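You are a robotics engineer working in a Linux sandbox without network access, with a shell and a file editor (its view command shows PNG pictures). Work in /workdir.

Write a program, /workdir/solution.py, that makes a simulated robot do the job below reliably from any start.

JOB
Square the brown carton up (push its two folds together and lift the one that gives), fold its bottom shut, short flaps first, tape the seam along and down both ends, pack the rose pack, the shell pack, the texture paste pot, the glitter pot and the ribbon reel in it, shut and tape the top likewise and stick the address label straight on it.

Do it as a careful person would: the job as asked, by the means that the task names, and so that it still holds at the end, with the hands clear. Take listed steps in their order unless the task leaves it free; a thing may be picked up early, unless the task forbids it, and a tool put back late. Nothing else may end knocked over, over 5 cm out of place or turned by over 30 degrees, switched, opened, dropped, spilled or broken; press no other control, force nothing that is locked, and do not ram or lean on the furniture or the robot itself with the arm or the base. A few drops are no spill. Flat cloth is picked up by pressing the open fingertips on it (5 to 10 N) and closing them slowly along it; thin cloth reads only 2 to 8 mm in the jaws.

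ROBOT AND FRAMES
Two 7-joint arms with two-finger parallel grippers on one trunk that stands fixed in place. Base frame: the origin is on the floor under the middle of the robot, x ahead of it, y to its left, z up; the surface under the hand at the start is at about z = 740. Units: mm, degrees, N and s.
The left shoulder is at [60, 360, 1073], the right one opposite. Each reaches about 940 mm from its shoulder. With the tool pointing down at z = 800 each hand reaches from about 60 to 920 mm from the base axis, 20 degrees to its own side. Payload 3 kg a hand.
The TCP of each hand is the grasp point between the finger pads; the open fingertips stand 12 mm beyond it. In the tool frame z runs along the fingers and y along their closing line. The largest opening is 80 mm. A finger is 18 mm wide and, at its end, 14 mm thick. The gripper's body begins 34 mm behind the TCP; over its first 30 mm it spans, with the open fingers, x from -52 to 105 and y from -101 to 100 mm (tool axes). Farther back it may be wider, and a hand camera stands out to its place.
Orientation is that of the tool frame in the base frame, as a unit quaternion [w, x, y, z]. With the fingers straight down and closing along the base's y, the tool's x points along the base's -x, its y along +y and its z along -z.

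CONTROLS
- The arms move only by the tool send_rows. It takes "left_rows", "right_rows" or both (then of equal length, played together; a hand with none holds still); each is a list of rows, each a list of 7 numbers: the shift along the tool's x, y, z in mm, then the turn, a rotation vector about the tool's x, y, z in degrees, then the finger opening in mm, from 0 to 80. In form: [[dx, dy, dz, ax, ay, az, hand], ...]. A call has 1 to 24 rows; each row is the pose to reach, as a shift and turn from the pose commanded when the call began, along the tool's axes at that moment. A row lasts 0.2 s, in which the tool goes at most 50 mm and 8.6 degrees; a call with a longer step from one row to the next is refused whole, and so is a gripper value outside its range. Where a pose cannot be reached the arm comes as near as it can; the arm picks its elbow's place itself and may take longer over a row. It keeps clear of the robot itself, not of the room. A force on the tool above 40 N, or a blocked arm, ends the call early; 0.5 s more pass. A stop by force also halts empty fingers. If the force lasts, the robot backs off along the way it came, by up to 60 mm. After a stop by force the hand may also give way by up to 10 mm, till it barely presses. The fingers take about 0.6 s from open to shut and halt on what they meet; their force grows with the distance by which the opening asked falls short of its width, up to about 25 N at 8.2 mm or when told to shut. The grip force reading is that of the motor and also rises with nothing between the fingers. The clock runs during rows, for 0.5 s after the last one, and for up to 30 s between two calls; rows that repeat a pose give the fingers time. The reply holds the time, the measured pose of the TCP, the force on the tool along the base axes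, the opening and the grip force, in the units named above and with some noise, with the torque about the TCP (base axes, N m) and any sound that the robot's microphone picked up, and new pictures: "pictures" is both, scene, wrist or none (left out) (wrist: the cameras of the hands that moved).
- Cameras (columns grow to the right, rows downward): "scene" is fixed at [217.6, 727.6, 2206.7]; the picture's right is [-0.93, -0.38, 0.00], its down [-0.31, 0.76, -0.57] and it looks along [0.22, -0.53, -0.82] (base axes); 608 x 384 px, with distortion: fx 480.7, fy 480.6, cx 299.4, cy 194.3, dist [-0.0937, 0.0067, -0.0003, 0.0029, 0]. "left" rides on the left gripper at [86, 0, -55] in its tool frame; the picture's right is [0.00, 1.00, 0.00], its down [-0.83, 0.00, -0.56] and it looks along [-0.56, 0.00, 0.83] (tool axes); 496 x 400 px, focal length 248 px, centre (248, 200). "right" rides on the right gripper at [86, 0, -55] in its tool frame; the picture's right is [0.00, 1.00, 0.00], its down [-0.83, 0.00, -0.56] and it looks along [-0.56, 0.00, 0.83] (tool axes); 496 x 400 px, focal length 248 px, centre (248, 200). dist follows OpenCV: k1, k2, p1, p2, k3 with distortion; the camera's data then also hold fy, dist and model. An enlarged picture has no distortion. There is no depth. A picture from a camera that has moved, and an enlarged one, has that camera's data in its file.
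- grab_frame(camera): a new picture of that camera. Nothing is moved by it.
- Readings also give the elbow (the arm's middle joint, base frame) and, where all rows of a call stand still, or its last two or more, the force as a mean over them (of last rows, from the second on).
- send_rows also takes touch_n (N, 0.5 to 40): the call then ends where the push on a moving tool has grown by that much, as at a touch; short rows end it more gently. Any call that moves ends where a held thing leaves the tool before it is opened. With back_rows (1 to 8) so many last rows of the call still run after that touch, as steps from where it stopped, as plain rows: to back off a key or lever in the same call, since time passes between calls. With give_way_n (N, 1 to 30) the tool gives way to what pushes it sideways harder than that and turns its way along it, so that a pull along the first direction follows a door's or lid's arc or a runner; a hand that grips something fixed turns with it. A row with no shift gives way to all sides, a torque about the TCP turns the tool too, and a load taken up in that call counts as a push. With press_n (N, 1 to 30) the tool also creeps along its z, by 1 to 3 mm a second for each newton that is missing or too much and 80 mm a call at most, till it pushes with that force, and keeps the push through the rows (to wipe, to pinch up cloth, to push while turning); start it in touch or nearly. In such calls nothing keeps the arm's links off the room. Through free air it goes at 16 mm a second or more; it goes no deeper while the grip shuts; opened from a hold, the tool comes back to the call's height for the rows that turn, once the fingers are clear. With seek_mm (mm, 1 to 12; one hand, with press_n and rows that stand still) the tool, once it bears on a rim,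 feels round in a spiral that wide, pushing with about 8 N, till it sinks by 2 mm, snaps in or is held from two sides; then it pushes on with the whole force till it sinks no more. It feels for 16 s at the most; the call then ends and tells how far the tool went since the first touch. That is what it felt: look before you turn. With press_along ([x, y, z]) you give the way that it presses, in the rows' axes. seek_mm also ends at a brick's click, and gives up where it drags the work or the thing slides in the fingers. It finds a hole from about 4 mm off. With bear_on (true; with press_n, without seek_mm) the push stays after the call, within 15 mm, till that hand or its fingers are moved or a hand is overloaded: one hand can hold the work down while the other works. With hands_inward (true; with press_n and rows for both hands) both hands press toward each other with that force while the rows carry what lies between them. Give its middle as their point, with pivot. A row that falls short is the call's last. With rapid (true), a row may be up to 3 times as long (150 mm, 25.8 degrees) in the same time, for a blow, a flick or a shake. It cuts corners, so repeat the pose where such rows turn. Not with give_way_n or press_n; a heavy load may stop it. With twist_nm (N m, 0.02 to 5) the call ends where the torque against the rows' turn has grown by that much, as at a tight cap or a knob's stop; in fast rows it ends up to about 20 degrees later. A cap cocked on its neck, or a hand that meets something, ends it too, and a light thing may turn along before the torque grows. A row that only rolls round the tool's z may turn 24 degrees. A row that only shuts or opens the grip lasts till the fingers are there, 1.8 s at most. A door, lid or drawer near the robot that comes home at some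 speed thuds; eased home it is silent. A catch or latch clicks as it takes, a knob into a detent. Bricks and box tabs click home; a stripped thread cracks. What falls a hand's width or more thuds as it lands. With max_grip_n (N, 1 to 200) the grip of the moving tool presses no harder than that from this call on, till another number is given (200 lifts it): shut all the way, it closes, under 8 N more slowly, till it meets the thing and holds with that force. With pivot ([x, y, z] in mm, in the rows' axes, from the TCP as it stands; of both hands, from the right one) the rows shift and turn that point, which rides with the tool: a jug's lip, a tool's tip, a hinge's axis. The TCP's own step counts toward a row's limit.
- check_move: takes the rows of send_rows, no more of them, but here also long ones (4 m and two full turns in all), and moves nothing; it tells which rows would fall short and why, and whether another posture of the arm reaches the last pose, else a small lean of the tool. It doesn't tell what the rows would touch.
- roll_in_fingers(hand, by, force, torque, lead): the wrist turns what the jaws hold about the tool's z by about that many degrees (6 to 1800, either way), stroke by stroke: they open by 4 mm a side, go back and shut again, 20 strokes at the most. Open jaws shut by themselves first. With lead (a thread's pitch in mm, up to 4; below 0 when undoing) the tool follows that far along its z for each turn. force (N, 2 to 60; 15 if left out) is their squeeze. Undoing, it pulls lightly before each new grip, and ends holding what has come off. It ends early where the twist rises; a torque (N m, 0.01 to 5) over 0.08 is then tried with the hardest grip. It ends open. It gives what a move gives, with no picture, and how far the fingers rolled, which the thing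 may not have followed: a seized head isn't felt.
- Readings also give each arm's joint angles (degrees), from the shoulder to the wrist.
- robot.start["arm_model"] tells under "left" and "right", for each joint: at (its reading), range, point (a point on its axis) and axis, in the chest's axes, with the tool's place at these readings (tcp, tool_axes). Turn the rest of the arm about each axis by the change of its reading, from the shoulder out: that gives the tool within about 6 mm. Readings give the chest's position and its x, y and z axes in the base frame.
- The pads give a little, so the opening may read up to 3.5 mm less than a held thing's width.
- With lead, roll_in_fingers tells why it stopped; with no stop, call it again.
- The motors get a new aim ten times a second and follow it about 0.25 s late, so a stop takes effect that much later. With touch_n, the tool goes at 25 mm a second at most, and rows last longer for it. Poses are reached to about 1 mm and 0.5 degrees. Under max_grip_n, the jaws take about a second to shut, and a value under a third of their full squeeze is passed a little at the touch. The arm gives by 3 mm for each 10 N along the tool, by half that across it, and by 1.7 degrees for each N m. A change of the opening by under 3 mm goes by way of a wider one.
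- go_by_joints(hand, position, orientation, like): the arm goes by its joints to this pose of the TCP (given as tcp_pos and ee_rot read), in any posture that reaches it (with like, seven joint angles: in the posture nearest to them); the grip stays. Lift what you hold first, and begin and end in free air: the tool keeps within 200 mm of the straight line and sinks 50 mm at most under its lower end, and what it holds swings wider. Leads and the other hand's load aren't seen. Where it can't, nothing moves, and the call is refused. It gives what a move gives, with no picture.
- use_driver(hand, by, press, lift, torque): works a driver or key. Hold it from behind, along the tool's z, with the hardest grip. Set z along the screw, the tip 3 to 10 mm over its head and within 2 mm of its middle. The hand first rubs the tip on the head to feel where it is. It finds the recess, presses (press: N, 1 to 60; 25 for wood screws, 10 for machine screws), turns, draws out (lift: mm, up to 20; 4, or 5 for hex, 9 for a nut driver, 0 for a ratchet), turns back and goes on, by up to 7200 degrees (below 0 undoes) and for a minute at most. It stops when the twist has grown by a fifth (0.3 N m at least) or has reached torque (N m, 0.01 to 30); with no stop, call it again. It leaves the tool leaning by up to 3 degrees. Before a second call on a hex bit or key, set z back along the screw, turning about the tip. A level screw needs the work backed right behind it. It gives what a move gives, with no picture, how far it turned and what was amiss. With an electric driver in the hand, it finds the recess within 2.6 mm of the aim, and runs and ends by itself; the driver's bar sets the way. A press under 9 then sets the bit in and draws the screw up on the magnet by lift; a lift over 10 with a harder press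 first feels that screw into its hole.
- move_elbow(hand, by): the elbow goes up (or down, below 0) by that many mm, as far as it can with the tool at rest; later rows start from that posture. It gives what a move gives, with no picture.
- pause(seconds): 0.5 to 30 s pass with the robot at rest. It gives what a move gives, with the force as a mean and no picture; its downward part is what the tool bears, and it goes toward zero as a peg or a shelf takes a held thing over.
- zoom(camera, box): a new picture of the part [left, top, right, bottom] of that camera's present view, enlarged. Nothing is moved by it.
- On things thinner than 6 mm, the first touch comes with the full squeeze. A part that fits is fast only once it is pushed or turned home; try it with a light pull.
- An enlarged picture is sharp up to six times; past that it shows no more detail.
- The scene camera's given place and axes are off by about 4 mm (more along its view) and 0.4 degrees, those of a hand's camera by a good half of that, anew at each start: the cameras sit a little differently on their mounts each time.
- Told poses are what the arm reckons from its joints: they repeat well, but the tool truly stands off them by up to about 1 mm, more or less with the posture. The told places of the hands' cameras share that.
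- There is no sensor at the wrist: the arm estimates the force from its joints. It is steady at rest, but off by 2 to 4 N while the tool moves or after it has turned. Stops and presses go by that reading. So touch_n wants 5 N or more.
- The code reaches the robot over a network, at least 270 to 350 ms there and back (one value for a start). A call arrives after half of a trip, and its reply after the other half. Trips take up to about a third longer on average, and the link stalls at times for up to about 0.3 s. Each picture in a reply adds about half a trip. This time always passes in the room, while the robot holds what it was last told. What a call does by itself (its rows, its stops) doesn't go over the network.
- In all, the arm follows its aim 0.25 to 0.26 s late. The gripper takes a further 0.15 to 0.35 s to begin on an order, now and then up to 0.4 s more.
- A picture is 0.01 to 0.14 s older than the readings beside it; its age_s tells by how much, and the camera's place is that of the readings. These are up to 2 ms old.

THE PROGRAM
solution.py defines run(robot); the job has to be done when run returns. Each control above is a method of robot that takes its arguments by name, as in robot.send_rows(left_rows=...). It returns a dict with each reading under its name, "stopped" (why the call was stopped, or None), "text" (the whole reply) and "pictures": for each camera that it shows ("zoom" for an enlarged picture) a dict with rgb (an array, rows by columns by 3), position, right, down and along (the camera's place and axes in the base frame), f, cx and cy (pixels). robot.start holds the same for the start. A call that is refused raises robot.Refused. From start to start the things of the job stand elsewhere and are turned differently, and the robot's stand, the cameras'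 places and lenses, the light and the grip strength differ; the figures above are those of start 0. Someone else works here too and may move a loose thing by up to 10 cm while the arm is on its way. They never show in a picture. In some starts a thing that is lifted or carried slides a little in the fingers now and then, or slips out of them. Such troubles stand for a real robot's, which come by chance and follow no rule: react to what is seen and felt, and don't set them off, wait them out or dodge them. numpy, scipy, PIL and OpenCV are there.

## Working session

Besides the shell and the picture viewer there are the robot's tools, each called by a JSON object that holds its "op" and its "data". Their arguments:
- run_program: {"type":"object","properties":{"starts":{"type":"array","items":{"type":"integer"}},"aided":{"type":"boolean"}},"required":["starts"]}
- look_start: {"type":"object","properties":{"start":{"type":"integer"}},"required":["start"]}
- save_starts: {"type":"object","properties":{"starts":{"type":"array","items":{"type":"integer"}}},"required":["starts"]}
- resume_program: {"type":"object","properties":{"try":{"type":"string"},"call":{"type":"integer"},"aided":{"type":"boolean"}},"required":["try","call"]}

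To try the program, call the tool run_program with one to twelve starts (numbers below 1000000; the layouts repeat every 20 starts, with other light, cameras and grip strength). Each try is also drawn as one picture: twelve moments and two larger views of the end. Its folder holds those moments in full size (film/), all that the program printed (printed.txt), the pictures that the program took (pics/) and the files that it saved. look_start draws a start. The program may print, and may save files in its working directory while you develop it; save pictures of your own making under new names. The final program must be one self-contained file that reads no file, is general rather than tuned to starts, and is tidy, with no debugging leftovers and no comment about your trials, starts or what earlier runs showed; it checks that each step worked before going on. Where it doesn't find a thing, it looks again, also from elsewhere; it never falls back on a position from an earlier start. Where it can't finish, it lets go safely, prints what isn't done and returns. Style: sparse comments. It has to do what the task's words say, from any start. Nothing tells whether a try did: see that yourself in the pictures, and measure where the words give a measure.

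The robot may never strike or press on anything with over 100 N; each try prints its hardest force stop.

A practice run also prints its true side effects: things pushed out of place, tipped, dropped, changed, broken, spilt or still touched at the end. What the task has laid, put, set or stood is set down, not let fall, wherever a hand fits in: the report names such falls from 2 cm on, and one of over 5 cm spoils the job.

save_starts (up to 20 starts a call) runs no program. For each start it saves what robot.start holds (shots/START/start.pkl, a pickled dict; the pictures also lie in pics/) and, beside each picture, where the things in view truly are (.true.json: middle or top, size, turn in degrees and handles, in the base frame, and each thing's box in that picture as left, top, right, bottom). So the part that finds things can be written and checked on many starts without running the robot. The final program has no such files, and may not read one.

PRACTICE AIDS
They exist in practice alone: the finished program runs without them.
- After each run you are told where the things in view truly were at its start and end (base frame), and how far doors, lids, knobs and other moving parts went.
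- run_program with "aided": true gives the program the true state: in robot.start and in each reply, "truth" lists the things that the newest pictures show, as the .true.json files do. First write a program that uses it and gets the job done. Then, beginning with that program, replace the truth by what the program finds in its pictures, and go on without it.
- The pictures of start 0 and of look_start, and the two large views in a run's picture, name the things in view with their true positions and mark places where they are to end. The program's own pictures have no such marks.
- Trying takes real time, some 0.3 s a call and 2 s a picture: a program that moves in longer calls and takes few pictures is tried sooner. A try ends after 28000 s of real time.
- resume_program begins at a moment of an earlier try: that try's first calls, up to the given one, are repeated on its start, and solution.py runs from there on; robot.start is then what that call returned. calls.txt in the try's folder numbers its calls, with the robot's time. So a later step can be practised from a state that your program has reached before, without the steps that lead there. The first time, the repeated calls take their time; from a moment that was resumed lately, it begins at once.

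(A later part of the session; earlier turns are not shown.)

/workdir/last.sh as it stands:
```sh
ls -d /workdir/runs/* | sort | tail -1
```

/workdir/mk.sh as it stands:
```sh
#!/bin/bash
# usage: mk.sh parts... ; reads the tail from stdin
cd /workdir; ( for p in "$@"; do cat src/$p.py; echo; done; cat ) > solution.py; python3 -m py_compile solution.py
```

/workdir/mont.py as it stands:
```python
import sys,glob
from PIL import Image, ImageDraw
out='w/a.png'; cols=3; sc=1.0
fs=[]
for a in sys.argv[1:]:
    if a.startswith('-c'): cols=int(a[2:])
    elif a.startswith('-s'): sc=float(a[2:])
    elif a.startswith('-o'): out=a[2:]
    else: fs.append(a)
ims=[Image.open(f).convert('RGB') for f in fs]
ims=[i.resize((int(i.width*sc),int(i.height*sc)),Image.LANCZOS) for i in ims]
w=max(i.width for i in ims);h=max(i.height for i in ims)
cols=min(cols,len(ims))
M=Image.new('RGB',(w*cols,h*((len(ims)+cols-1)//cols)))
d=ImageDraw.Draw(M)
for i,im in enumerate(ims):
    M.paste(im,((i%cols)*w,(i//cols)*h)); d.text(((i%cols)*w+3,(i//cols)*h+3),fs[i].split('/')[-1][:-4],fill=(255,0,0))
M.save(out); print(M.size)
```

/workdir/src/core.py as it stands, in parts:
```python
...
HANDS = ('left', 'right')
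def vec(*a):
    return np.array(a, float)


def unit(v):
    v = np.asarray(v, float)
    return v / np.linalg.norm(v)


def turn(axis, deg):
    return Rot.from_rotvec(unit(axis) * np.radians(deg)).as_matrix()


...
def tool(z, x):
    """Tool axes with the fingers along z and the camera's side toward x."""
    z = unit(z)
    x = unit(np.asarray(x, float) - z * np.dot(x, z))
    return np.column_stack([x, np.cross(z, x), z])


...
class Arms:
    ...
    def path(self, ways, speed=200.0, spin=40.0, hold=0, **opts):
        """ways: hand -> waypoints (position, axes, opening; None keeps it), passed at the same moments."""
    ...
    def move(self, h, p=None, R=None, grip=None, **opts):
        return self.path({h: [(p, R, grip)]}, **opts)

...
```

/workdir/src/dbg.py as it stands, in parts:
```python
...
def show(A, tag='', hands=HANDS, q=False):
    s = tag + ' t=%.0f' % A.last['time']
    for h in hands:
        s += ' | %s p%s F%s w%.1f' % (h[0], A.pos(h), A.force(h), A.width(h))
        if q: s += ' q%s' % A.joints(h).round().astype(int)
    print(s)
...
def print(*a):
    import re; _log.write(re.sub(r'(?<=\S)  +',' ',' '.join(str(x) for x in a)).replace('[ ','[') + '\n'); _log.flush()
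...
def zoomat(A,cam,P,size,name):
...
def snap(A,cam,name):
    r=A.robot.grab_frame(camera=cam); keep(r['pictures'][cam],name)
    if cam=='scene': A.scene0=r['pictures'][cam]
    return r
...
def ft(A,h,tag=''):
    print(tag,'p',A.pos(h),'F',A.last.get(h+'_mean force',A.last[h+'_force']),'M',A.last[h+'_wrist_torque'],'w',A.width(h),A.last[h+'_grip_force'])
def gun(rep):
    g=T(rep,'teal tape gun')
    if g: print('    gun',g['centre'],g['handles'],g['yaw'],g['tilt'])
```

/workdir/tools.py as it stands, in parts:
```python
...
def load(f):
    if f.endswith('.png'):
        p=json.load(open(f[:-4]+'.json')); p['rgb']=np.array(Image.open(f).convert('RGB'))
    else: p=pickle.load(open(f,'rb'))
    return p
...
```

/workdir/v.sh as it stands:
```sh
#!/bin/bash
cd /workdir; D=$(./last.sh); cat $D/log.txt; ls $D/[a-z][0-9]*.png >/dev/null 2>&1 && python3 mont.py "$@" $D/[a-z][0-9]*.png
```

{"op": "resume_program", "data": {"try": "010_start5", "call": 48, "aided": true}}

```text
start 5: the program ran to its end; ended at 165 s after 34 calls; force stops 0; side effects: ck carton back is still touched; ck carton back bottom is still touched; ck gun is still touched; ck carton right bottom is still touched; picture: runs/012_start5/film.png
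truly, at the start (base frame, mm): rose pack middle [539.0, 110.0, 761.0], turned 93.0 degrees; brown carton inside top [452.0, -285.0, 813.0], turned -84.0 degrees; shell pack middle [532.0, 230.0, 759.0], turned 93.0 degrees; texture paste pot middle [450.0, 86.0, 766.0], turned 93.0 degrees; glitter pot middle [446.0, 166.0, 765.0], turned 93.0 degrees; ribbon reel middle [441.0, 246.0, 759.0], turned 93.0 degrees; address label middle [682.0, 38.0, 815.0], turned -81.0 degrees; brown carton back top flap middle [596.0, -412.0, 751.0], turned to 0.0 degrees (shut 90.0, open 0.0); brown carton back wall middle [510.0, -420.0, 751.0], turned to 178.0 degrees (shut 90.0, open 0.0); label feeder middle [720.0, 44.0, 777.0], turned -81.0 degrees; brown carton back bottom flap middle [424.0, -428.0, 751.0], turned to 0.0 degrees (shut 90.0, open 0.0); brown carton front top flap middle [583.0, -272.0, 742.0], turned to 0.0 degrees (shut 90.0, open 0.0); brown carton left top flap middle [576.0, -243.0, 748.0], turned to 0.0 degrees (shut 90.0, open 0.0); brown carton left wall middle [494.0, -251.0, 748.0], turned to 2.0 degrees (shut 90.0, open 0.0); teal tape gun middle [597.0, -630.0, 769.0], turned -9.0 degrees; brown carton front bottom flap middle [411.0, -289.0, 742.0], turned to 0.0 degrees (shut 90.0, open 0.0)
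truly, at the end (base frame, mm): rose pack middle [539.0, 110.0, 761.0], turned 93.0 degrees; shell pack middle [532.0, 230.0, 759.0], turned 93.0 degrees; glitter pot middle [446.0, 166.0, 765.0], turned 93.0 degrees; ribbon reel middle [441.0, 246.0, 759.0], turned 93.0 degrees; address label middle [682.0, 38.0, 815.0], turned -81.0 degrees; teal tape gun middle [475.0, -431.0, 806.0], turned 7.0 degrees; brown carton back wall middle [537.0, -271.0, 878.0], turned to 108.6 degrees (shut 90.0, open 0.0); brown carton back bottom flap middle [452.0, -255.0, 878.0], turned to 0.1 degrees (shut 90.0, open 0.0); brown carton right wall middle [522.0, -349.0, 809.0], turned to 71.4 degrees (shut 90.0, open 0.0); brown carton right bottom flap middle [442.0, -329.0, 811.0], turned to 8.1 degrees (shut 90.0, open 0.0); brown carton back top flap middle [622.0, -287.0, 878.0], turned to 0.0 degrees (shut 90.0, open 0.0); brown carton right top flap middle [603.0, -364.0, 809.0], turned to 0.8 degrees (shut 90.0, open 0.0); brown carton front bottom flap middle [460.0, -211.0, 742.0], turned to 0.2 degrees (shut 90.0, open 0.0); brown carton left wall middle [560.0, -149.0, 811.0], turned to 71.4 degrees (shut 90.0, open 0.0); brown carton left bottom flap middle [479.0, -134.0, 811.0], turned to 0.0 degrees (shut 90.0, open 0.0); brown carton left top flap middle [641.0, -164.0, 811.0], turned to 0.0 degrees (shut 90.0, open 0.0)
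truly, parts that move: brown carton back top flap turns from 90 (shut) to 0 (open) degrees: 0 at the start, 0 to 0 on the way, 0 at the end; brown carton back wall turns from 90 (shut) to 0 (open) degrees: 178 at the start, 93.9 to 178 on the way, 108.6 at the end; brown carton back bottom flap turns from 90 (shut) to 0 (open) degrees: 0 at the start, -0.1 to 0.1 on the way, 0.1 at the end; brown carton front top flap turns from 90 (shut) to 0 (open) degrees: 0 at the start, 0 to 0.2 on the way, 0.2 at the end; brown carton left top flap turns from 90 (shut) to 0 (open) degrees: 0 at the start, 0 to 0 on the way, 0 at the end; brown carton left wall turns from 90 (shut) to 0 (open) degrees: 2 at the start, 2 to 86.1 on the way, 71.4 at the end; brown carton front bottom flap turns from 90 (shut) to 0 (open) degrees: 0 at the start, 0 to 0.2 on the way, 0.2 at the end; brown carton left bottom flap turns from 90 (shut) to 0 (open) degrees: 0 at the start, 0 to 0 on the way, 0 at the end
```

```bash
cd /workdir; ./v.sh -c3 -s0.8; tail -1 $(./last.sh)/calls.txt
```

```text
 t=108 | l p[500.8 -326.9 900.7] F[-0.6 -0.6 10.7] w69.9 q[53 54 4 64 5 48 -31] | r p[557.8 -641.1 889.1] F[-0.8 1.8 1.9] w80.1 q[-26 19 -3 123 2 38 -22]
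empty p [556.4 -642.4 769.6] F [-0.55, 2.85, 1.8] M [-0.68, -0.02, -0.12] w 50.1 0.1
shut p [556.2 -642.2 769.1] F [-0.38, 2.81, 2.17] M [-0.64, -0.06, -0.04] w 21.9 29.2
lifted p [556.1 -642.3 819.2] F [-0.6, 2.07, -0.57] M [-0.63, 0.21, -0.19] w 21.9 29.1
    gun [597.0, -631.0, 819.0] [[502.0, -634.0, 819.0]] -9.0 0
ready p [512.5 -635.7 815.2] F [-1.78, -0.37, -3.61] M [-0.06, -0.55, 0.03] w 21.9 28.9
 t=123 | l p[500.8 -327. 900.7] F[-1. 0.1 11.2] w69.9 q[53 54 4 64 5 48 -31] | r p[512.5 -635.7 815.2] F[-1.8 -0.4 -3.6] w21.9 q[-56 25 23 130 -21 28 -142]
    gun [476.0, -614.0, 815.0] [[544.0, -679.0, 815.0]] 126.0 0
3 p [510.3 -613.5 815.5] F [-0.89, -1.12, -4.7] M [0.08, -0.41, -0.02] w 21.9 29.4
-2 p [509.9 -609.1 815.4] F [-0.71, -2.68, -3.88] M [-0.01, -0.48, 0.15] w 21.9 28.7
-7 p [509. -605. 815.1] F [0.06, -6.22, -3.73] M [0.19, -0.4, 0.41] w 21.9 29.1
-12 p [508.7 -600.3 815.7] F [-0.18, -7.15, -4.24] M [0.05, -0.43, 0.61] w 21.9 28.8
-65 p [523.2 -599.1 815.1] F [-4.1, -6.3, -4.8] M [-0.15, -0.54, 0.87] w 22.2 29.4
-50 p [538.3 -597.2 815.4] F [-3.0, -6.5, -3.9] M [-0.05, -0.44, 0.9] w 22.8 28.7
-20 p [568.9 -591.4 814.7] F [-2.3, 0.5, -4.0] M [-0.14, -0.48, -0.02] w 21.9 28.8
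20 p [608.6 -587.6 815.2] F [-1.4, -0.7, -3.2] M [-0.07, -0.37, 0.0] w 21.9 29.2
60 p [648.5 -583.8 815. ] F [-0.2, -2.7, -4.1] M [-0.12, -0.27, 0.06] w 21.9 28.8
90 p [678.3 -580.5 814.9] F [-1.1, -0.9, -4.3] M [-0.1, -0.36, 0.04] w 21.9 28.8
    gun [642.0, -560.0, 805.0] [[709.0, -624.0, 826.0]] 126.0 13
0 p [585.5 -604. 814.9] F [-0.26, -1.36, -0.59] M [-0.03, -0.14, 0.06] w 21.9 28.9
30 p [496.7 -573.8 815.2] F [0.53, 1.36, -0.85] M [-0.22, 0.04, 0.07] w 21.9 29.0
off p [503.5 -594. 815.6] F [-0.67, 1.0, -2.61] M [-0.31, 0.1, 0.01] w 21.9 29.0
off p [511.3 -617.4 815.1] F [-0.9, 1.93, -4.01] M [-0.38, 0.01, 0.12] w 21.9 29.0
    gun [510.0, -576.0, 805.0] [[490.0, -666.0, 828.0]] 66.0 14
50 p [471.3 -573.6 815.1] F [-0.83, 1.94, -1.91] M [-0.49, -0.08, -0.03] w 21.9 28.8
    gun [484.0, -534.0, 805.0] [[434.0, -612.0, 828.0]] 46.0 14
70 p [444.7 -516.5 815.9] F [-2.6, -2.15, -0.97] M [-0.37, -0.21, 0.04] w 21.9 29.2
    gun [470.0, -484.0, 805.0] [[397.0, -540.0, 829.0]] 27.0 15
90 p [440.6 -453.1 816.2] F [-2.63, -1.01, -1.19] M [-0.61, -0.28, 0.0] w 21.9 29.1
    gun [475.0, -431.0, 806.0] [[387.0, -459.0, 829.0]] 7.0 15
(1458, 960)
82 164.8 s zoom
```

View /workdir/w/a.png

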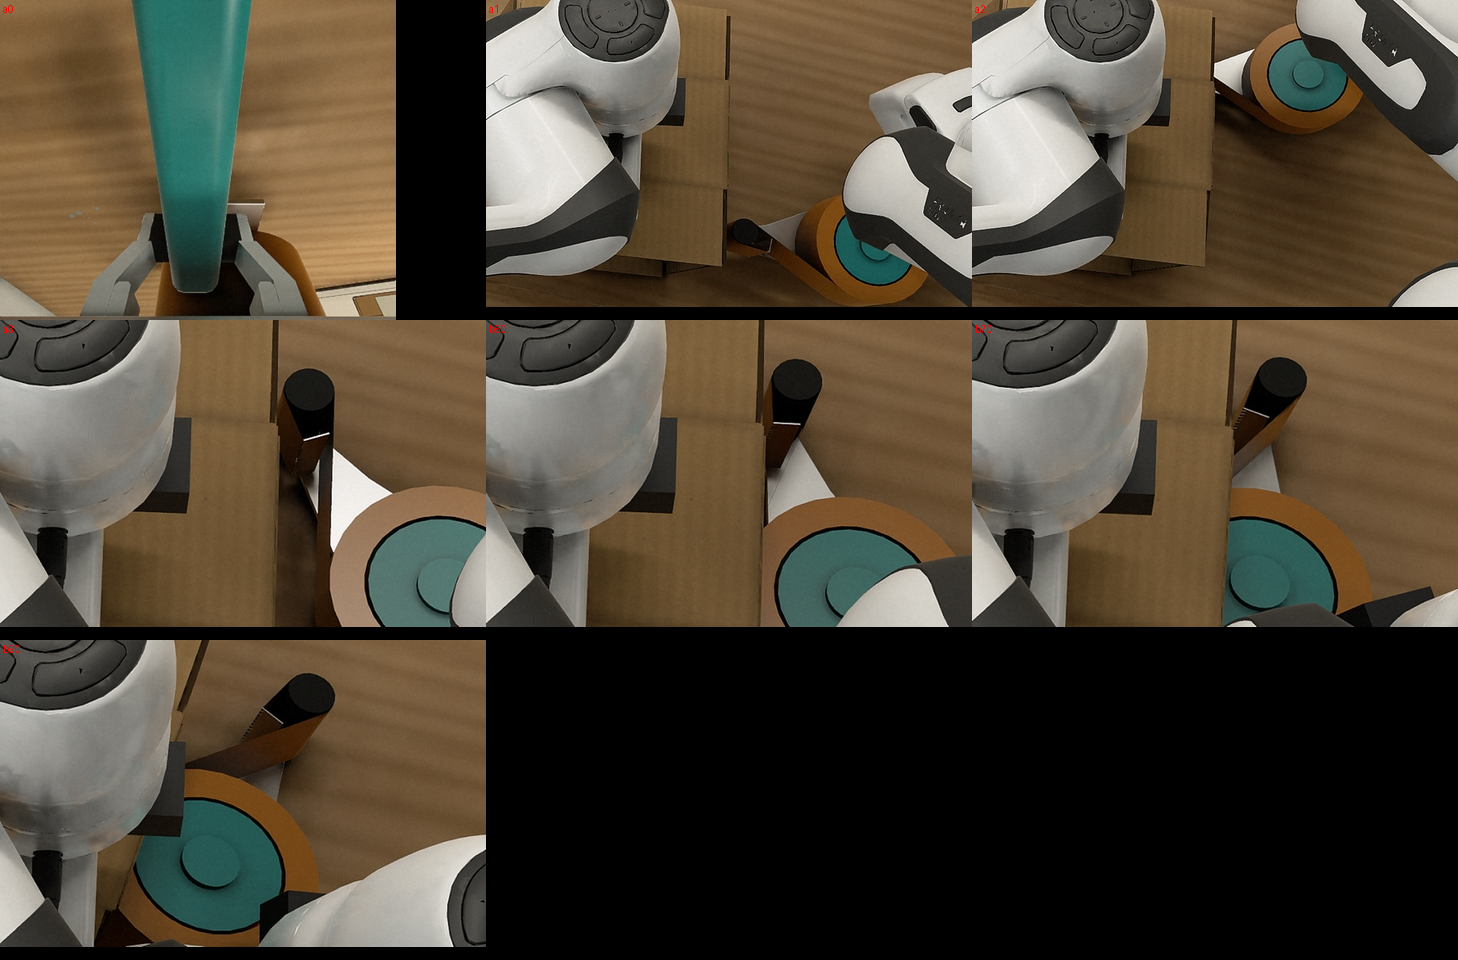

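```bash
cd /workdir; ./mk.sh core dbg <<'E'
def run(robot):
    A=Arms(robot); A.scene0=robot.start['pictures']['scene']
    c=vec(497,-281,740); e1=turn(Z,-84)@X; up=np.cross(Z,e1)
    def RL(t): a=np.radians(t); return tool(-Z*np.cos(a)+e1*np.sin(a),-e1)
    u=turn(Z,-9)@X; g=vec(502,-633,769)+u*56
    R=tool(-Z,-u)
    A.path({'right':[(g+Z*120,R,50),(g,)],'left':[(c+Z*100-e1*60,RL(20),80),(c+Z*28-e1*60,)]})
    A.move('left',c+Z*16-e1*60,speed=15,hold=2); show(A,q=1)
    A.move('right',grip=0,hold=3)
    A.move('right',g+Z*240,speed=150)
    def G(s,gap,beta):
        b=np.radians(beta); n=-Z; back=up
        u=n*np.cos(b)-back*np.sin(b); v=n*np.sin(b)+back*np.cos(b)
        roller=c+e1*130+up*s+Z*(12.3+12+gap)
        return roller-u*(235.5-56)+v*32.5,tool(-np.cross(u,v),-u)
    A.path({'right':[G(90,60,0),G(90,10,0)]},speed=150,hold=2);ft(A,'right','ready');show(A,q=1)
    for gap in (2,-1,-3):
        A.path({'right':[G(90,gap,0)]},speed=10,hold=3);ft(A,'right',gap)
    gun(zoomat(A,'scene',c+e1*130+Z*50,300,'a1'))
    for s in (85,80,70,60,40,20,-20):
        A.path({'right':[G(s,-3,0)]},speed=30,hold=0);ft(A,'right',s)
    gun(zoomat(A,'scene',c+e1*130+Z*50,300,'a2'))
    snap(A,'left','a3')
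    for b in (15,30):
        A.path({'right':[G(-20,-3,b-8),G(-20,-3,b)]},speed=60,hold=3);ft(A,'right',b)
    for gap,b in ((10,35),(20,45),(30,55),(45,65)):
        A.path({'right':[G(-20-gap,gap,b)]},speed=60,hold=3);ft(A,'right',b)
        gun(zoomat(A,'scene',c+e1*130+Z*30,200,'b%d'%b))
    A.path({'right':[G(-80,100,40)]},speed=60,hold=3);ft(A,'right','up')
    gun(zoomat(A,'scene',c+e1*130+Z*30,250,'c0'))
E
```

```text
(no output)
```

{"op": "run_program", "data": {"starts": [5], "aided": true}}

```text
start 5: the program ran to its end; ended at 51 s after 30 calls; force stops 0; side effects: ck carton left is still touched; ck carton left bottom is still touched; ck carton left top is still touched; ck gun is still touched; picture: runs/013_start5/film.png
truly, at the start (base frame, mm): rose pack middle [539.0, 110.0, 761.0], turned 93.0 degrees; brown carton inside top [452.0, -285.0, 813.0], turned -84.0 degrees; shell pack middle [532.0, 230.0, 759.0], turned 93.0 degrees; texture paste pot middle [450.0, 86.0, 766.0], turned 93.0 degrees; glitter pot middle [446.0, 166.0, 765.0], turned 93.0 degrees; ribbon reel middle [441.0, 246.0, 759.0], turned 93.0 degrees; address label middle [682.0, 38.0, 815.0], turned -81.0 degrees; brown carton back top flap middle [596.0, -412.0, 751.0], turned to 0.0 degrees (shut 90.0, open 0.0); brown carton back wall middle [510.0, -420.0, 751.0], turned to 178.0 degrees (shut 90.0, open 0.0); label feeder middle [720.0, 44.0, 777.0], turned -81.0 degrees; brown carton back bottom flap middle [424.0, -428.0, 751.0], turned to 0.0 degrees (shut 90.0, open 0.0); brown carton front top flap middle [583.0, -272.0, 742.0], turned to 0.0 degrees (shut 90.0, open 0.0); brown carton left top flap middle [576.0, -243.0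, 748.0], turned to 0.0 degrees (shut 90.0, open 0.0); brown carton left wall middle [494.0, -251.0, 748.0], turned to 2.0 degrees (shut 90.0, open 0.0); teal tape gun middle [597.0, -630.0, 769.0], turned -9.0 degrees; brown carton front bottom flap middle [411.0, -289.0, 742.0], turned to 0.0 degrees (shut 90.0, open 0.0)
truly, at the end (base frame, mm): brown carton middle [498.0, -282.0, 742.0], turned -85.0 degrees; rose pack middle [539.0, 110.0, 761.0], turned 93.0 degrees; brown carton inside top [453.0, -286.0, 813.0], turned -85.0 degrees; shell pack middle [532.0, 230.0, 759.0], turned 93.0 degrees; texture paste pot middle [450.0, 86.0, 766.0], turned 93.0 degrees; glitter pot middle [446.0, 166.0, 765.0], turned 93.0 degrees; ribbon reel middle [441.0, 246.0, 759.0], turned 93.0 degrees; address label middle [682.0, 38.0, 815.0], turned -81.0 degrees; brown carton left wall middle [495.0, -252.0, 748.0], turned to 2.0 degrees (shut 90.0, open 0.0); brown carton left top flap middle [577.0, -244.0, 748.0], turned to 0.0 degrees (shut 90.0, open 0.0); brown carton left bottom flap middle [413.0, -260.0, 748.0], turned to 0.2 degrees (shut 90.0, open 0.0); brown carton front top flap middle [583.0, -274.0, 742.0], turned to 0.1 degrees (shut 90.0, open 0.0); brown carton front bottom flap middle [412.0, -290.0, 742.0], turned to 0.1 degrees (shut 90.0, open 0.0); teal tape gun middle [503.0, -413.0, 874.0], turned -173.0 degrees; brown carton back wall middle [511.0, -421.0, 751.0], turned to 178.0 degrees (shut 90.0, open 0.0); brown carton back top flap middle [597.0, -413.0, 750.0], turned to 0.5 degrees (shut 90.0, open 0.0)
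truly, parts that move: brown carton back top flap turns from 90 (shut) to 0 (open) degrees: 0 at the start, 0 to 0.6 on the way, 0.5 at the end; brown carton back wall turns from 90 (shut) to 0 (open) degrees: 178 at the start, 178 to 178 on the way, 178 at the end; brown carton back bottom flap turns from 90 (shut) to 0 (open) degrees: 0 at the start, 0 to 0 on the way, 0 at the end; brown carton front top flap turns from 90 (shut) to 0 (open) degrees: 0 at the start, 0 to 0.1 on the way, 0.1 at the end; brown carton left top flap turns from 90 (shut) to 0 (open) degrees: 0 at the start, 0 to 0 on the way, 0 at the end; brown carton left wall turns from 90 (shut) to 0 (open) degrees: 2 at the start, 2 to 2 on the way, 2 at the end; brown carton front bottom flap turns from 90 (shut) to 0 (open) degrees: 0 at the start, 0 to 0.1 on the way, 0.1 at the end; brown carton left bottom flap turns from 90 (shut) to 0 (open) degrees: 0 at the start, 0 to 0.2 on the way, 0.2 at the end
```

```bash
cd /workdir; ./v.sh -c4 -s0.7; tail -1 $(./last.sh)/calls.txt
```

```text
 t=6 | l p[491.4 -221.6 762.9] F[-3.4 5.3 11.3] w80.1 q[32 54 22 95 -15 18 -28] | r p[556.8 -642. 769.8] F[0.5 1.6 0.1] w50.1 q[-23 34 -6 121 8 26 -26]
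ready p [632.2 -397.7 954.1] F [-0.34, 1.97, -0.06] M [-0.92, 0.0, -0.03] w 21.9 28.6
 t=14 | l p[491.7 -222.4 762.9] F[-0.9 4. 10.8] w80.1 q[32 55 22 94 -15 18 -28] | r p[632.2 -397.7 954.1] F[-0.6 1.9 0.2] w21.9 q[-25 42 0 95 66 110 38]
2 p [631.6 -397.7 945.7] F [-1.29, 2.7, -1.01] M [-0.75, -0.02, -0.16] w 21.9 28.3
-1 p [632.1 -397.4 944. ] F [-0.98, 3.44, 1.73] M [-0.66, 0.0, -0.13] w 21.9 29.0
-3 p [632.3 -397.2 943.8] F [-0.5, 3.35, 6.65] M [-0.68, 0.09, -0.11] w 21.9 28.6
    gun [649.0, -395.0, 905.0] [[632.0, -397.0, 999.0]] -147.0 90
85 p [627.4 -397.9 943.8] F [1.0, 4.8, 7.0] M [-0.53, 0.15, 0.0] w 21.9 29.4
80 p [622.8 -397.9 944.1] F [2.1, 4.2, 6.7] M [-0.53, 0.08, 0.03] w 21.9 29.4
70 p [612.7 -398.9 944. ] F [1.6, 3.6, 7.5] M [-0.53, 0.06, 0.01] w 21.9 29.3
60 p [603.1 -400.7 944.1] F [1.2, 4.1, 9.9] M [-0.57, 0.14, -0.07] w 21.9 28.7
40 p [583. -402.8 944. ] F [0.3, 3.3, 11.2] M [-0.5, 0.1, -0.24] w 21.9 29.5
20 p [563. -404.8 944.3] F [0.4, 2.7, 11.8] M [-0.6, 0.17, -0.28] w 21.9 29.0
-20 p [523.1 -409. 944.1] F [1.0, 3.8, 10.8] M [-0.49, 0.26, -0.13] w 21.9 29.3
    gun [540.0, -407.0, 905.0] [[523.0, -409.0, 999.0]] -164.0 90
15 p [567.9 -404.1 927.9] F [-0.75, 1.84, 8.56] M [-1.04, 0.52, -0.01] w 21.9 28.8
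30 p [607.2 -400.2 901.8] F [-1.7, 4.97, 5.31] M [-1.09, 0.41, -0.05] w 21.9 28.7
35 p [609.6 -399.9 902.5] F [-1.4, 5.43, 0.13] M [-0.94, -0.31, -0.08] w 21.9 29.1
    gun [601.0, -401.0, 861.0] [[640.0, -397.0, 947.0]] -174.0 90
45 p [619.8 -399.2 888.4] F [-0.82, 3.62, 1.17] M [-1.15, -0.36, 0.09] w 21.9 29.3
    gun [604.0, -401.0, 849.0] [[658.0, -395.0, 927.0]] -174.0 90
55 p [625.6 -398.4 871.3] F [-0.39, 5.78, 3.31] M [-1.12, -0.28, 0.18] w 21.9 29.2
    gun [603.0, -400.0, 835.0] [[670.0, -394.0, 902.0]] -174.0 90
65 p [622.2 -398.3 860.8] F [2.71, 6.46, 16.8] M [-1.15, -0.18, 0.31] w 21.9 29.1
    gun [594.0, -401.0, 829.0] [[671.0, -393.0, 883.0]] -174.0 90
up p [570.2 -404.1 981. ] F [0.36, 4.52, -1.02] M [-0.77, -0.51, 0.01] w 21.9 29.2
    gun [503.0, -413.0, 874.0] [[550.0, -408.0, 956.0]] -173.0 90
(1700, 560)
30 51.0 s zoom
```

View /workdir/w/a.png

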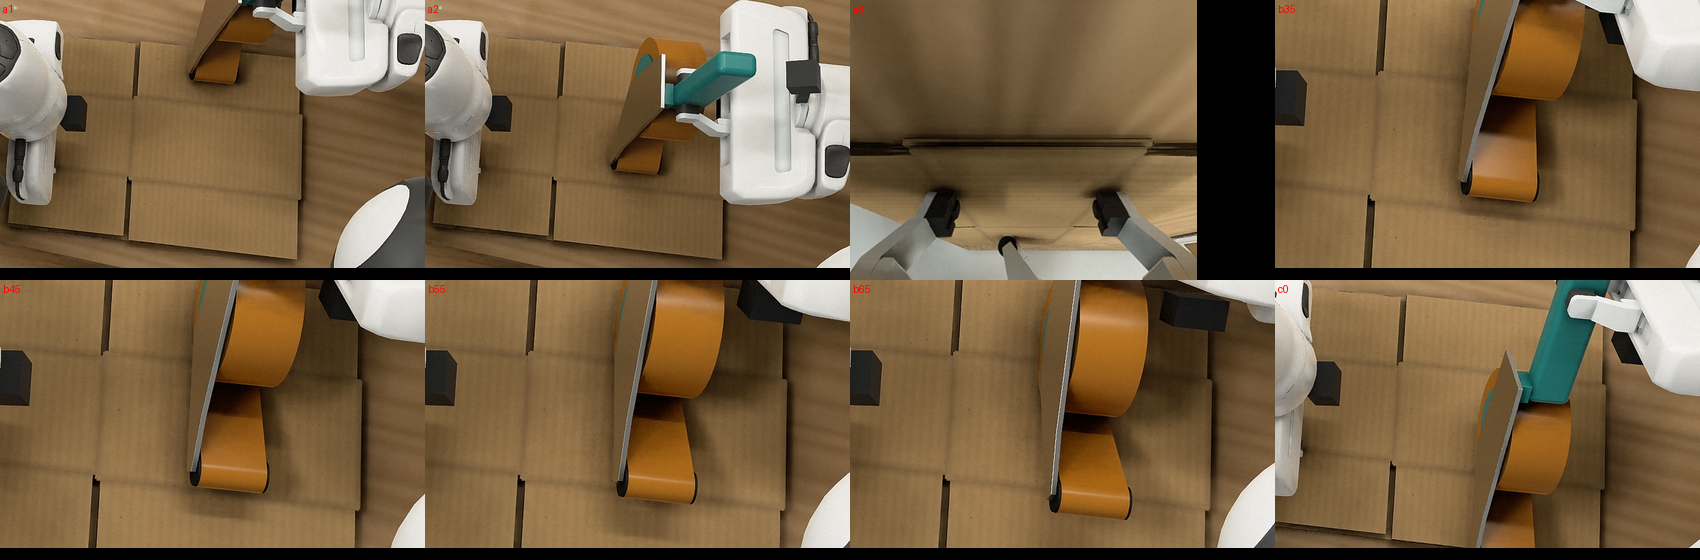

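```bash
cd /workdir; head -8 runs/013_start5/calls.txt; ./mk.sh core dbg <<'E'
def run(robot):
    A=Arms(robot); snap(A,'scene','s'); A.grip['right']=0
    c=vec(497,-281,740); e1=turn(Z,-84)@X; up=np.cross(Z,e1)
    def RL(t): a=np.radians(t); return tool(-Z*np.cos(a)+e1*np.sin(a),-e1)
    A.path({'left':[(c+Z*40-e1*60,),(c+Z*30-e1*88,RL(25))]})
    A.move('left',c+Z*15-e1*88,speed=15,hold=2); show(A,q=1)
    def G(s,gap,beta):
        b=np.radians(beta); n=-Z; back=up
        u=n*np.cos(b)-back*np.sin(b); v=n*np.sin(b)+back*np.cos(b)
        roller=c-e1*30+up*s+Z*(9.5+12+gap)
        return roller-u*(235.5-56)+v*32.5,tool(-np.cross(u,v),-u)
    A.path({'right':[G(45,30,-15),G(45,10,-15)]},speed=150,hold=2);ft(A,'right','ready');show(A,q=1)
    A.path({'right':[G(45,-4,-15)]},speed=10,hold=3);ft(A,'right')
    for s in (30,10,-10,-30,-50,-80):
        A.path({'right':[G(s,-4,-15)]},speed=30,hold=0);ft(A,'right',s)
    gun(zoomat(A,'scene',c-e1*30+Z*20,250,'a2'))
    A.path({'right':[G(-90,40,-15)]},speed=30,hold=0);ft(A,'right','up')
    gun(zoomat(A,'scene',c-e1*30+Z*20,250,'a3'))
    A.path({'right':[G(-45,10,10),G(-45,-4,10)]},speed=30,hold=0);ft(A,'right','back')
    for s in (-20,10,45):
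        A.path({'right':[G(s,-4,10)]},speed=30,hold=0);ft(A,'right',s)
    gun(zoomat(A,'scene',c-e1*30+Z*20,250,'a4'))
E
```

```text
1 3.5 s send_rows
2 5.5 s send_rows
3 7.6 s send_rows
4 10.0 s send_rows
5 14.5 s send_rows
6 16.8 s send_rows
7 18.6 s send_rows
8 20.3 s send_rows
```

{"op": "resume_program", "data": {"try": "013_start5", "call": 5, "aided": true}}

```text
start 5: the program ran to its end; ended at 51 s after 20 calls; force stops 0; side effects: ck carton left is still touched; ck carton left bottom is still touched; ck carton left top is still touched; ck gun is still touched; picture: runs/014_start5/film.png
truly, at the start (base frame, mm): rose pack middle [539.0, 110.0, 761.0], turned 93.0 degrees; brown carton inside top [452.0, -285.0, 813.0], turned -84.0 degrees; shell pack middle [532.0, 230.0, 759.0], turned 93.0 degrees; texture paste pot middle [450.0, 86.0, 766.0], turned 93.0 degrees; glitter pot middle [446.0, 166.0, 765.0], turned 93.0 degrees; ribbon reel middle [441.0, 246.0, 759.0], turned 93.0 degrees; address label middle [682.0, 38.0, 815.0], turned -81.0 degrees; brown carton back top flap middle [596.0, -412.0, 751.0], turned to 0.0 degrees (shut 90.0, open 0.0); brown carton back wall middle [510.0, -420.0, 751.0], turned to 178.0 degrees (shut 90.0, open 0.0); label feeder middle [720.0, 44.0, 777.0], turned -81.0 degrees; brown carton back bottom flap middle [424.0, -428.0, 751.0], turned to 0.0 degrees (shut 90.0, open 0.0); brown carton front top flap middle [583.0, -272.0, 742.0], turned to 0.0 degrees (shut 90.0, open 0.0); brown carton left top flap middle [576.0, -243.0, 748.0], turned to 0.0 degrees (shut 90.0, open 0.0); brown carton left wall middle [494.0, -251.0, 748.0], turned to 2.0 degrees (shut 90.0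, open 0.0); teal tape gun middle [597.0, -630.0, 769.0], turned -9.0 degrees; brown carton front bottom flap middle [411.0, -289.0, 742.0], turned to 0.0 degrees (shut 90.0, open 0.0)
truly, at the end (base frame, mm): rose pack middle [539.0, 110.0, 761.0], turned 93.0 degrees; brown carton inside top [454.0, -287.0, 813.0], turned -85.0 degrees; texture paste pot middle [450.0, 86.0, 766.0], turned 93.0 degrees; address label middle [682.0, 38.0, 815.0], turned -81.0 degrees; brown carton left wall middle [495.0, -253.0, 748.0], turned to 2.1 degrees (shut 90.0, open 0.0); teal tape gun middle [610.0, -239.0, 890.0], turned -170.0 degrees; brown carton left bottom flap middle [413.0, -261.0, 748.0], turned to 0.0 degrees (shut 90.0, open 0.0); brown carton left top flap middle [577.0, -246.0, 748.0], turned to 0.0 degrees (shut 90.0, open 0.0); brown carton front bottom flap middle [412.0, -291.0, 742.0], turned to 0.2 degrees (shut 90.0, open 0.0); brown carton front top flap middle [584.0, -275.0, 742.0], turned to 0.2 degrees (shut 90.0, open 0.0); brown carton back wall middle [511.0, -422.0, 751.0], turned to 178.0 degrees (shut 90.0, open 0.0); brown carton back bottom flap middle [425.0, -430.0, 751.0], turned to 0.0 degrees (shut 90.0, open 0.0); brown carton back top flap middle [597.0, -414.0, 751.0], turned to 0.0 degrees (shut 90.0, open 0.0); carton leaflet middle [875.0, -301.0, 873.0], turned -80.0 degrees; label feeder middle [720.0, 44.0, 777.0], turned -81.0 degrees; order board middle [491.0, 168.0, 743.0], turned 93.0 degrees
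truly, parts that move: brown carton back top flap turns from 90 (shut) to 0 (open) degrees: 0 at the start, 0 to 0 on the way, 0 at the end; brown carton back wall turns from 90 (shut) to 0 (open) degrees: 178 at the start, 178 to 178 on the way, 178 at the end; brown carton back bottom flap turns from 90 (shut) to 0 (open) degrees: 0 at the start, 0 to 0 on the way, 0 at the end; brown carton front top flap turns from 90 (shut) to 0 (open) degrees: 0 at the start, 0 to 0.2 on the way, 0.2 at the end; brown carton left top flap turns from 90 (shut) to 0 (open) degrees: 0 at the start, 0 to 0 on the way, 0 at the end; brown carton left wall turns from 90 (shut) to 0 (open) degrees: 2 at the start, 2 to 2.1 on the way, 2.1 at the end; brown carton front bottom flap turns from 90 (shut) to 0 (open) degrees: 0 at the start, 0 to 0.2 on the way, 0.2 at the end; brown carton left bottom flap turns from 90 (shut) to 0 (open) degrees: 0 at the start, 0 to 0.1 on the way, 0 at the end
```

```bash
cd /workdir; ./v.sh -c3 -s0.8; tail -1 $(./last.sh)/calls.txt
```

```text
 t=19 | l p[487.3 -193.2 761.9] F[-4.7 7.4 25. ] w80.1 q[26 53 25 103 -15 9 -30] | r p[631.9 -397.5 954.4] F[-1.7 2.7 -1. ] w21.9 q[-25 42 0 95 66 110 38]
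ready p [523.7 -248.1 953.6] F [-1.24, 3.76, -0.32] M [-0.76, 0.08, -0.1] w 21.9 29.4
 t=22 | l p[487.6 -193.6 761.9] F[-4.7 8. 23.5] w80.1 q[26 53 25 103 -15 9 -30] | r p[523.7 -248.1 953.6] F[-1.4 3.9 -0.2] w21.9 q[-18 24 6 128 73 97 13]
 p [523.8 -247.3 944.4] F [-2.05, 4.24, 13.55] M [-0.91, 0.0, -0.1] w 21.9 29.3
30 p [509.7 -248.7 944.2] F [1.6, 4.1, 14.0] M [-0.49, -0.46, -0.04] w 21.9 29.2
10 p [489.9 -250.3 943.7] F [2.4, 2.8, 12.7] M [-0.5, -0.56, 0.03] w 22.2 28.9
-10 p [470. -252.4 943.6] F [0.9, 2.8, 13.5] M [-0.47, -0.56, -0.24] w 22.2 28.9
-30 p [450.5 -254.4 944. ] F [1.0, 4.0, 10.7] M [-0.44, -0.38, -0.17] w 22.2 29.3
-50 p [430.2 -256.5 943.8] F [2.6, 3.9, 11.4] M [-0.6, -0.45, 0.11] w 22.2 28.8
-80 p [400.6 -259.7 943.6] F [3.5, 2.0, 13.0] M [-0.65, -0.49, 0.1] w 22.2 28.8
    gun [428.0, -257.0, 911.0] [[384.0, -260.0, 996.0]] 3.0 89
up p [389.3 -261.5 983.8] F [0.0, 3.3, -2.2] M [-0.51, 0.13, -0.14] w 21.9 29.2
    gun [416.0, -259.0, 951.0] [[375.0, -262.0, 1037.0]] 3.0 89
back p [512.6 -248.2 932.7] F [-0.4, 5.8, 11.7] M [-1.26, 0.32, -0.13] w 21.9 28.9
-20 p [536.4 -245.8 931.3] F [-2.6, 4.7, 7.5] M [-1.22, 0.57, -0.24] w 21.9 29.3
10 p [566.7 -242.2 931.5] F [-3.2, 3.9, 8.4] M [-1.1, 0.62, -0.3] w 21.9 28.5
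45 p [600.9 -239.5 931.2] F [-1.4, 3.0, 7.0] M [-1.16, 0.55, -0.24] w 21.9 28.2
    gun [610.0, -239.0, 890.0] [[612.0, -237.0, 985.0]] -169.0 89
(1458, 307)
25 51.0 s zoom
```

View /workdir/w/a.png

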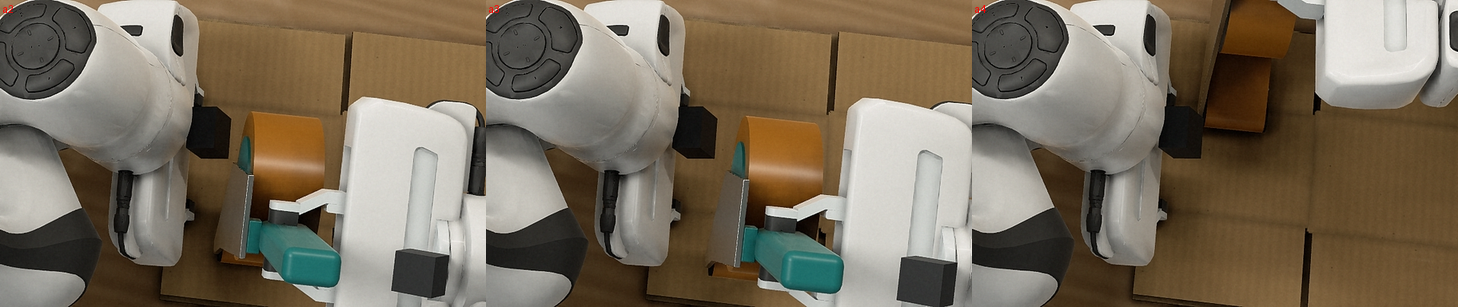

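```bash
cd /workdir; cat > src/kin.py <<'E'


class Chain:
    """Kinematics of one arm in the base frame, for many postures at once."""

    def __init__(self, start, hand):
        m = start['arm_model'][hand]
        C, c = np.array(start['chest axes'], float).T, np.array(start['chest position'], float)
        self.at = np.array(m['at'], float)
        self.lo, self.hi = np.array(m['range'], float).T
        self.points = np.array(m['point'], float) @ C.T + c
        self.axes = np.array([unit(C @ np.array(a)) for a in m['axis']])
        self.skews = np.array([np.cross(np.eye(3), a) for a in self.axes])
        self.tcp = C @ np.array(m['tcp'], float) + c
        self.R = Rot.from_matrix(C @ np.array(m['tool_axes'], float).T).as_matrix()
        self.seeds = np.array([[15 - s, 25, s, 115, w, 55, r]
                               for s in (-50, 0, 50) for w in (-80, 0, 80) for r in (-150, -45, 60)], float)

    def forward(self, q):
        a = np.radians(q - self.at)[:, :, None, None]
        turns = np.eye(3) + np.sin(a) * self.skews + (1 - np.cos(a)) * (self.skews @ self.skews)
        R, t = np.tile(np.eye(3), (len(q), 1, 1)), 0.0
        points, axes = np.zeros((2, len(q), 7, 3))
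        for i in range(7):
            points[:, i], axes[:, i] = R @ self.points[i] + t, R @ self.axes[i]
            R = R @ turns[:, i]
            t = points[:, i] - R @ self.points[i]
        return R @ self.tcp + t, R @ self.R, points, axes

    def inverse(self, p, R, q, rounds):
        """The postures reached from q, and how many degrees each has to spare (below 0: not reached)."""
        mid, half = (self.lo + self.hi) / 2, (self.hi - self.lo) / 2
        for k in range(rounds + 1):
            p1, R1, points, axes = self.forward(q)
            err = np.c_[(p - p1) / 300, Rot.from_matrix(R @ R1.transpose(0, 2, 1)).as_rotvec()]
            size = np.linalg.norm(err, axis=1)
            if k == rounds:
                break
            Jt = np.concatenate([np.cross(axes, p1[:, None] - points) / 300, axes], axis=2)
            J = Jt.transpose(0, 2, 1)
            Ji = Jt @ np.linalg.inv(J @ Jt + 2e-3 * np.eye(6))
            dq = Ji @ (err * np.minimum(1, 0.6 / (size[:, None] + 1e-9)))[..., None]
            if k < rounds - 3:
                strain = ((q - mid) / half) ** 5 + q * vec(0, 0, 0.002, 0, 0, 0, 0)
                dq -= 0.4 * (np.eye(7) - Ji @ J) @ strain[..., None]
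            q = np.clip(q + np.degrees(np.clip(dq[..., 0], -0.6, 0.6)), self.lo, self.hi)
        spare = np.minimum(np.minimum(q - self.lo, self.hi - q).min(axis=1), (q[:, 3] - 28) / 2)
        return q, np.where(size < 0.006, spare, -1 - 100 * size)

    def follow(self, poses, seeds=None):
        """The best first posture for passing through poses, and the least it has to spare on the way."""
        first, spare = self.inverse(*poses[0][:2], self.seeds if seeds is None else seeds, 25)
        q = first
        for (p0, R0, *_), (p1, R1, *_) in zip(poses, poses[1:]):
            r = Rot.from_matrix(R0.T @ R1).as_rotvec()
            n = int(max(np.linalg.norm(p1 - p0) / 80, np.linalg.norm(r) / 0.3)) + 1
            for i in range(1, n + 1):
                q, s = self.inverse(p0 + (p1 - p0) * i / n, R0 @ Rot.from_rotvec(r * i / n).as_matrix(), q, 7)
                spare = np.minimum(spare, s)
        k = np.argmax(np.minimum(spare, 25) - 0.05 * np.abs(first[:, 2]))
        return first[k], spare[k], q[k]
E
cat > off.py <<'E'
import pickle,time
exec(open('src/core.py').read()); exec(open('src/kin.py').read())
np.set_printoptions(precision=0,suppress=True,linewidth=200)
S=pickle.load(open('shots/5/start.pkl','rb'))
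K={h:Chain(S,h) for h in HANDS}
E
python3 - <<'E'
exec(open('off.py').read())
t=time.time()
for c in [(470,-140),(500,-300),(680,-130),(690,-230)]:
  for h,s in (('left',1),('right',-1)):
    for cam in (1,-1):
        e=-Y*s; ps=np.radians(30)
        R=tool(e*np.cos(ps)-Z*np.sin(ps),Z*cam)
        p=vec(*c,830)-e*115
        q,m,q2=K[h].follow([(p+Z*k*30,turn(Y,a)@R) for k,a in ((0,-45),(2,0),(1,45))])
        print(c,h,cam,q,round(m),q2)
print(time.time()-t)
for c in [(470,-140),(500,-300),(680,-130),(690,-230)]:
  out=[]
  for az in (15,0,-15,-30,-45,-60,-75):
    back=turn(Z,az)@X; ms=[]
    for H in (848,915):
      def G(s,z,beta):
        b=np.radians(beta); n=-Z
        u=n*np.cos(b)-back*np.sin(b); v=n*np.sin(b)+back*np.cos(b)
        roller=vec(*c,H+z)+back*s
        return roller-u*(235.5-56)+v*32.5,tool(-np.cross(u,v),-u)
      q,m,q2=K['right'].follow([G(115,-50,30),G(115,12,20),G(-115,12,-20),G(-115,0,-60),G(-115,-50,-60)]); ms.append(round(m))
    out.append((az,ms))
  print(c,out)
E
```

```text
(470, -140) left 1 [  5.  30.  30. 134. 140.  46. -48.] 24 [  4.  32.  23. 122.  75.  60.  81.]
(470, -140) left -1 [  92.   41.  -51.  139.  152.   71. -194.] 12 [  51.   33.  -26.  122.   92.   81. -101.]
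(470, -140) right 1 [ -6.  19.  -1. 150. 101.  67. -38.] 24 [ -4.  25.  -4. 130.  56.  84.  70.]
(470, -140) right -1 [ -95.   82.   56.  157.  -32.    3. -137.] 17 [-73.  54.  63. 134.  14.  58. -79.]
(500, -300) left 1 [ 40.  40.   9. 108. 151.  38. -38.] 13 [25. 45. 17. 98. 81. 55. 91.]
(500, -300) left -1 [  84.   47.  -36.  111.  156.   50. -192.] 8 [ 46.  44.  -9.  98.  94.  68. -89.]
(500, -300) right 1 [-26.  25.  -3. 137.  78.  73. -31.] 37 [-18.  34.  -8. 113.  43.  96.  68.]
(500, -300) right -1 [-107.   73.   64.  144.   -3.   30. -160.] 26 [-65.  44.  42. 116.  19.  82. -93.]
(680, -130) left 1 [ 25.  44.  -1. 101. 120.  47. -17.] 21 [18. 57. -2. 75. 72. 81. 98.]
(680, -130) left -1 [  51.   49.  -31.  103.  131.   61. -188.] 21 [ 24.  57. -11.  74.  79.  85. -83.]
(680, -130) right 1 [ -4.  38.   2. 113.  96.  62. -19.] 27 [-1. 52. -6. 81. 60. 97. 88.]
(680, -130) right -1 [ -60.   70.   64.  118.   41.   18. -179.] 28 [-25.  56.  26.  83.  38.  84. -83.]
(690, -230) left 1 [ 31.  53.   3.  85. 121.  38. -13.] 11 [ 25.  67.  -1.  57.  74.  77. 108.]
(690, -230) left -1 [  32.   53.    2.   86.  122.   38. -193.] 14 [ 23.  67.   3.  57.  71.  76. -72.]
(690, -230) right 1 [-12.  41.  -1. 109.  87.  68. -16.] 21 [ -9.  58.  -9.  70.  56. 106.  87.]
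(690, -230) right -1 [ -58.   58.   52.  111.   50.   38. -184.] 22 [-27.  59.  20.  72.  36.  96. -85.]
0.6085188388824463
(470, -140) [(15, [-5, -12]), (0, [-76, -78]), (-15, [-40, -23]), (-30, [-41, -42]), (-45, [-21, -16]), (-60, [-16, -21]), (-75, [-14, -33])]
(500, -300) [(15, [18, 17]), (0, [2, 0]), (-15, [-41, -90]), (-30, [-65, -40]), (-45, [-47, -61]), (-60, [-15, -23]), (-75, [-14, -19])]
(680, -130) [(15, [-113, -69]), (0, [-31, -30]), (-15, [0, 7]), (-30, [13, 13]), (-45, [-18, -24]), (-60, [-24, -23]), (-75, [-25, -25])]
(690, -230) [(15, [-81, -98]), (0, [-62, -33]), (-15, [-7, -4]), (-30, [16, 14]), (-45, [1, 1]), (-60, [-24, -31]), (-75, [-24, -24])]
```

```bash
cd /workdir; python3 - <<'E'
exec(open('off.py').read())
def mk(c,az,H,cam=-1):
      back=turn(Z,az)@X
      def G(s,z,beta):
        b=np.radians(beta); n=-Z
        u=n*np.cos(b)-back*np.sin(b); v=n*np.sin(b)+back*np.cos(b)
        roller=vec(*c,H+z)+back*s
        return roller-u*(235.5-56)+v*32.5,tool(-np.cross(u,v),cam*u)
      return [G(115,-50,30),G(115,12,20),G(0,12,0),G(-115,12,-20),G(-115,0,-60),G(-115,-50,-60)]
for c,az in [((470,-140),0),((470,-140),15),((680,-130),0)]:
    for P in mk(c,az,915):
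        q,m,_=K['right'].follow([P]); print(c,az,P[0],q,round(m))
for c in [(450,-140),(450,-250),(500,-200),(500,-300),(560,-150),(560,-300),(620,-150),(620,-300),(690,-230)]:
    print(c,[(az,min(round(K['right'].follow(mk(c,az,H))[1]) for H in (848,915))) for az in range(60,-61,-15)])
E
```

```text
(470, -140) 0 [ 703. -140. 1004.] [-1. 36.  3. 99. 90. 88. 75.] 36
(470, -140) 0 [ 677. -140. 1085.] [  0.  24.   1. 106.  91.  89.  70.] 39
(470, -140) 0 [ 502. -140. 1106.] [  3.  -4.  -1. 141.  91.  89.  43.] 33
(470, -140) 0 [ 324. -140. 1107.] [  5. -39.  -1. 172.  92.  87.  27.] 2
(470, -140) 0 [ 216. -140. 1033.] [ -94.   80.   65.  169. -157.  -20. -198.] 5
(470, -140) 0 [ 216. -140.  983.] [  90.  -83. -126.  165. -164.  -20. -201.] -3
(470, -140) 15 [ 695.  -80. 1004.] [ 5. 44.  1. 86. 83. 96. 80.] 29
(470, -140) 15 [ 670.  -86. 1085.] [ 5. 32.  1. 94. 84. 98. 74.] 33
(470, -140) 15 [ 501. -132. 1106.] [  2.   4.   0. 131.  80.  99.  44.] 43
(470, -140) 15 [ 329. -178. 1107.] [ -7. -24.   0. 161.  74. 105.  21.] 13
(470, -140) 15 [ 224. -206. 1033.] [-52. -37.  38. 174.  68. 126. -39.] -7
(470, -140) 15 [ 224. -206.  983.] [ 95.  54. -99. 172.  74. 146. -61.] 2
(680, -130) 0 [ 913. -130. 1004.] [ -9.  71.  28.  40.  60.  78. 101.] -22
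(680, -130) 0 [ 887. -130. 1085.] [  3.  75.  -4.  24.  94.  89. 101.] -8
(680, -130) 0 [ 712. -130. 1106.] [ 0. 28.  3. 98. 90. 87. 54.] 35
(680, -130) 0 [ 534. -130. 1107.] [  3.   1.   0. 135.  92.  88.  24.] 39
(680, -130) 0 [ 426. -130. 1033.] [  4.  -5.  -0. 154.  94.  88. -29.] 20
(680, -130) 0 [ 426. -130.  983.] [  4.   4.   0. 153.  94.  88. -37.] 21
(450, -140) [(60, 11), (45, 17), (30, 10), (15, -23), (0, -77), (-15, -49), (-30, -54), (-45, -22), (-60, -21)]
(450, -250) [(60, 19), (45, 22), (30, 21), (15, 4), (0, -40), (-15, -86), (-30, -60), (-45, -63), (-60, -24)]
(500, -200) [(60, -3), (45, 6), (30, 15), (15, 5), (0, -32), (-15, -66), (-30, -42), (-45, -32), (-60, -19)]
(500, -300) [(60, 7), (45, 10), (30, 16), (15, 17), (0, 0), (-15, -90), (-30, -64), (-45, -61), (-60, -23)]
(560, -150) [(60, -62), (45, -33), (30, -11), (15, 8), (0, -7), (-15, -19), (-30, 0), (-45, -33), (-60, -23)]
(560, -300) [(60, -28), (45, -21), (30, -7), (15, 5), (0, 8), (-15, -29), (-30, -40), (-45, -13), (-60, -31)]
(620, -150) [(60, -91), (45, -90), (30, -56), (15, -30), (0, 2), (-15, 5), (-30, 9), (-45, -34), (-60, -25)]
(620, -300) [(60, -79), (45, -76), (30, -199), (15, -26), (0, -5), (-15, 3), (-30, -5), (-45, 5), (-60, -36)]
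(690, -230) [(60, -110), (45, -118), (30, -104), (15, -81), (0, -62), (-15, -7), (-30, 14), (-45, 1), (-60, -31)]
```

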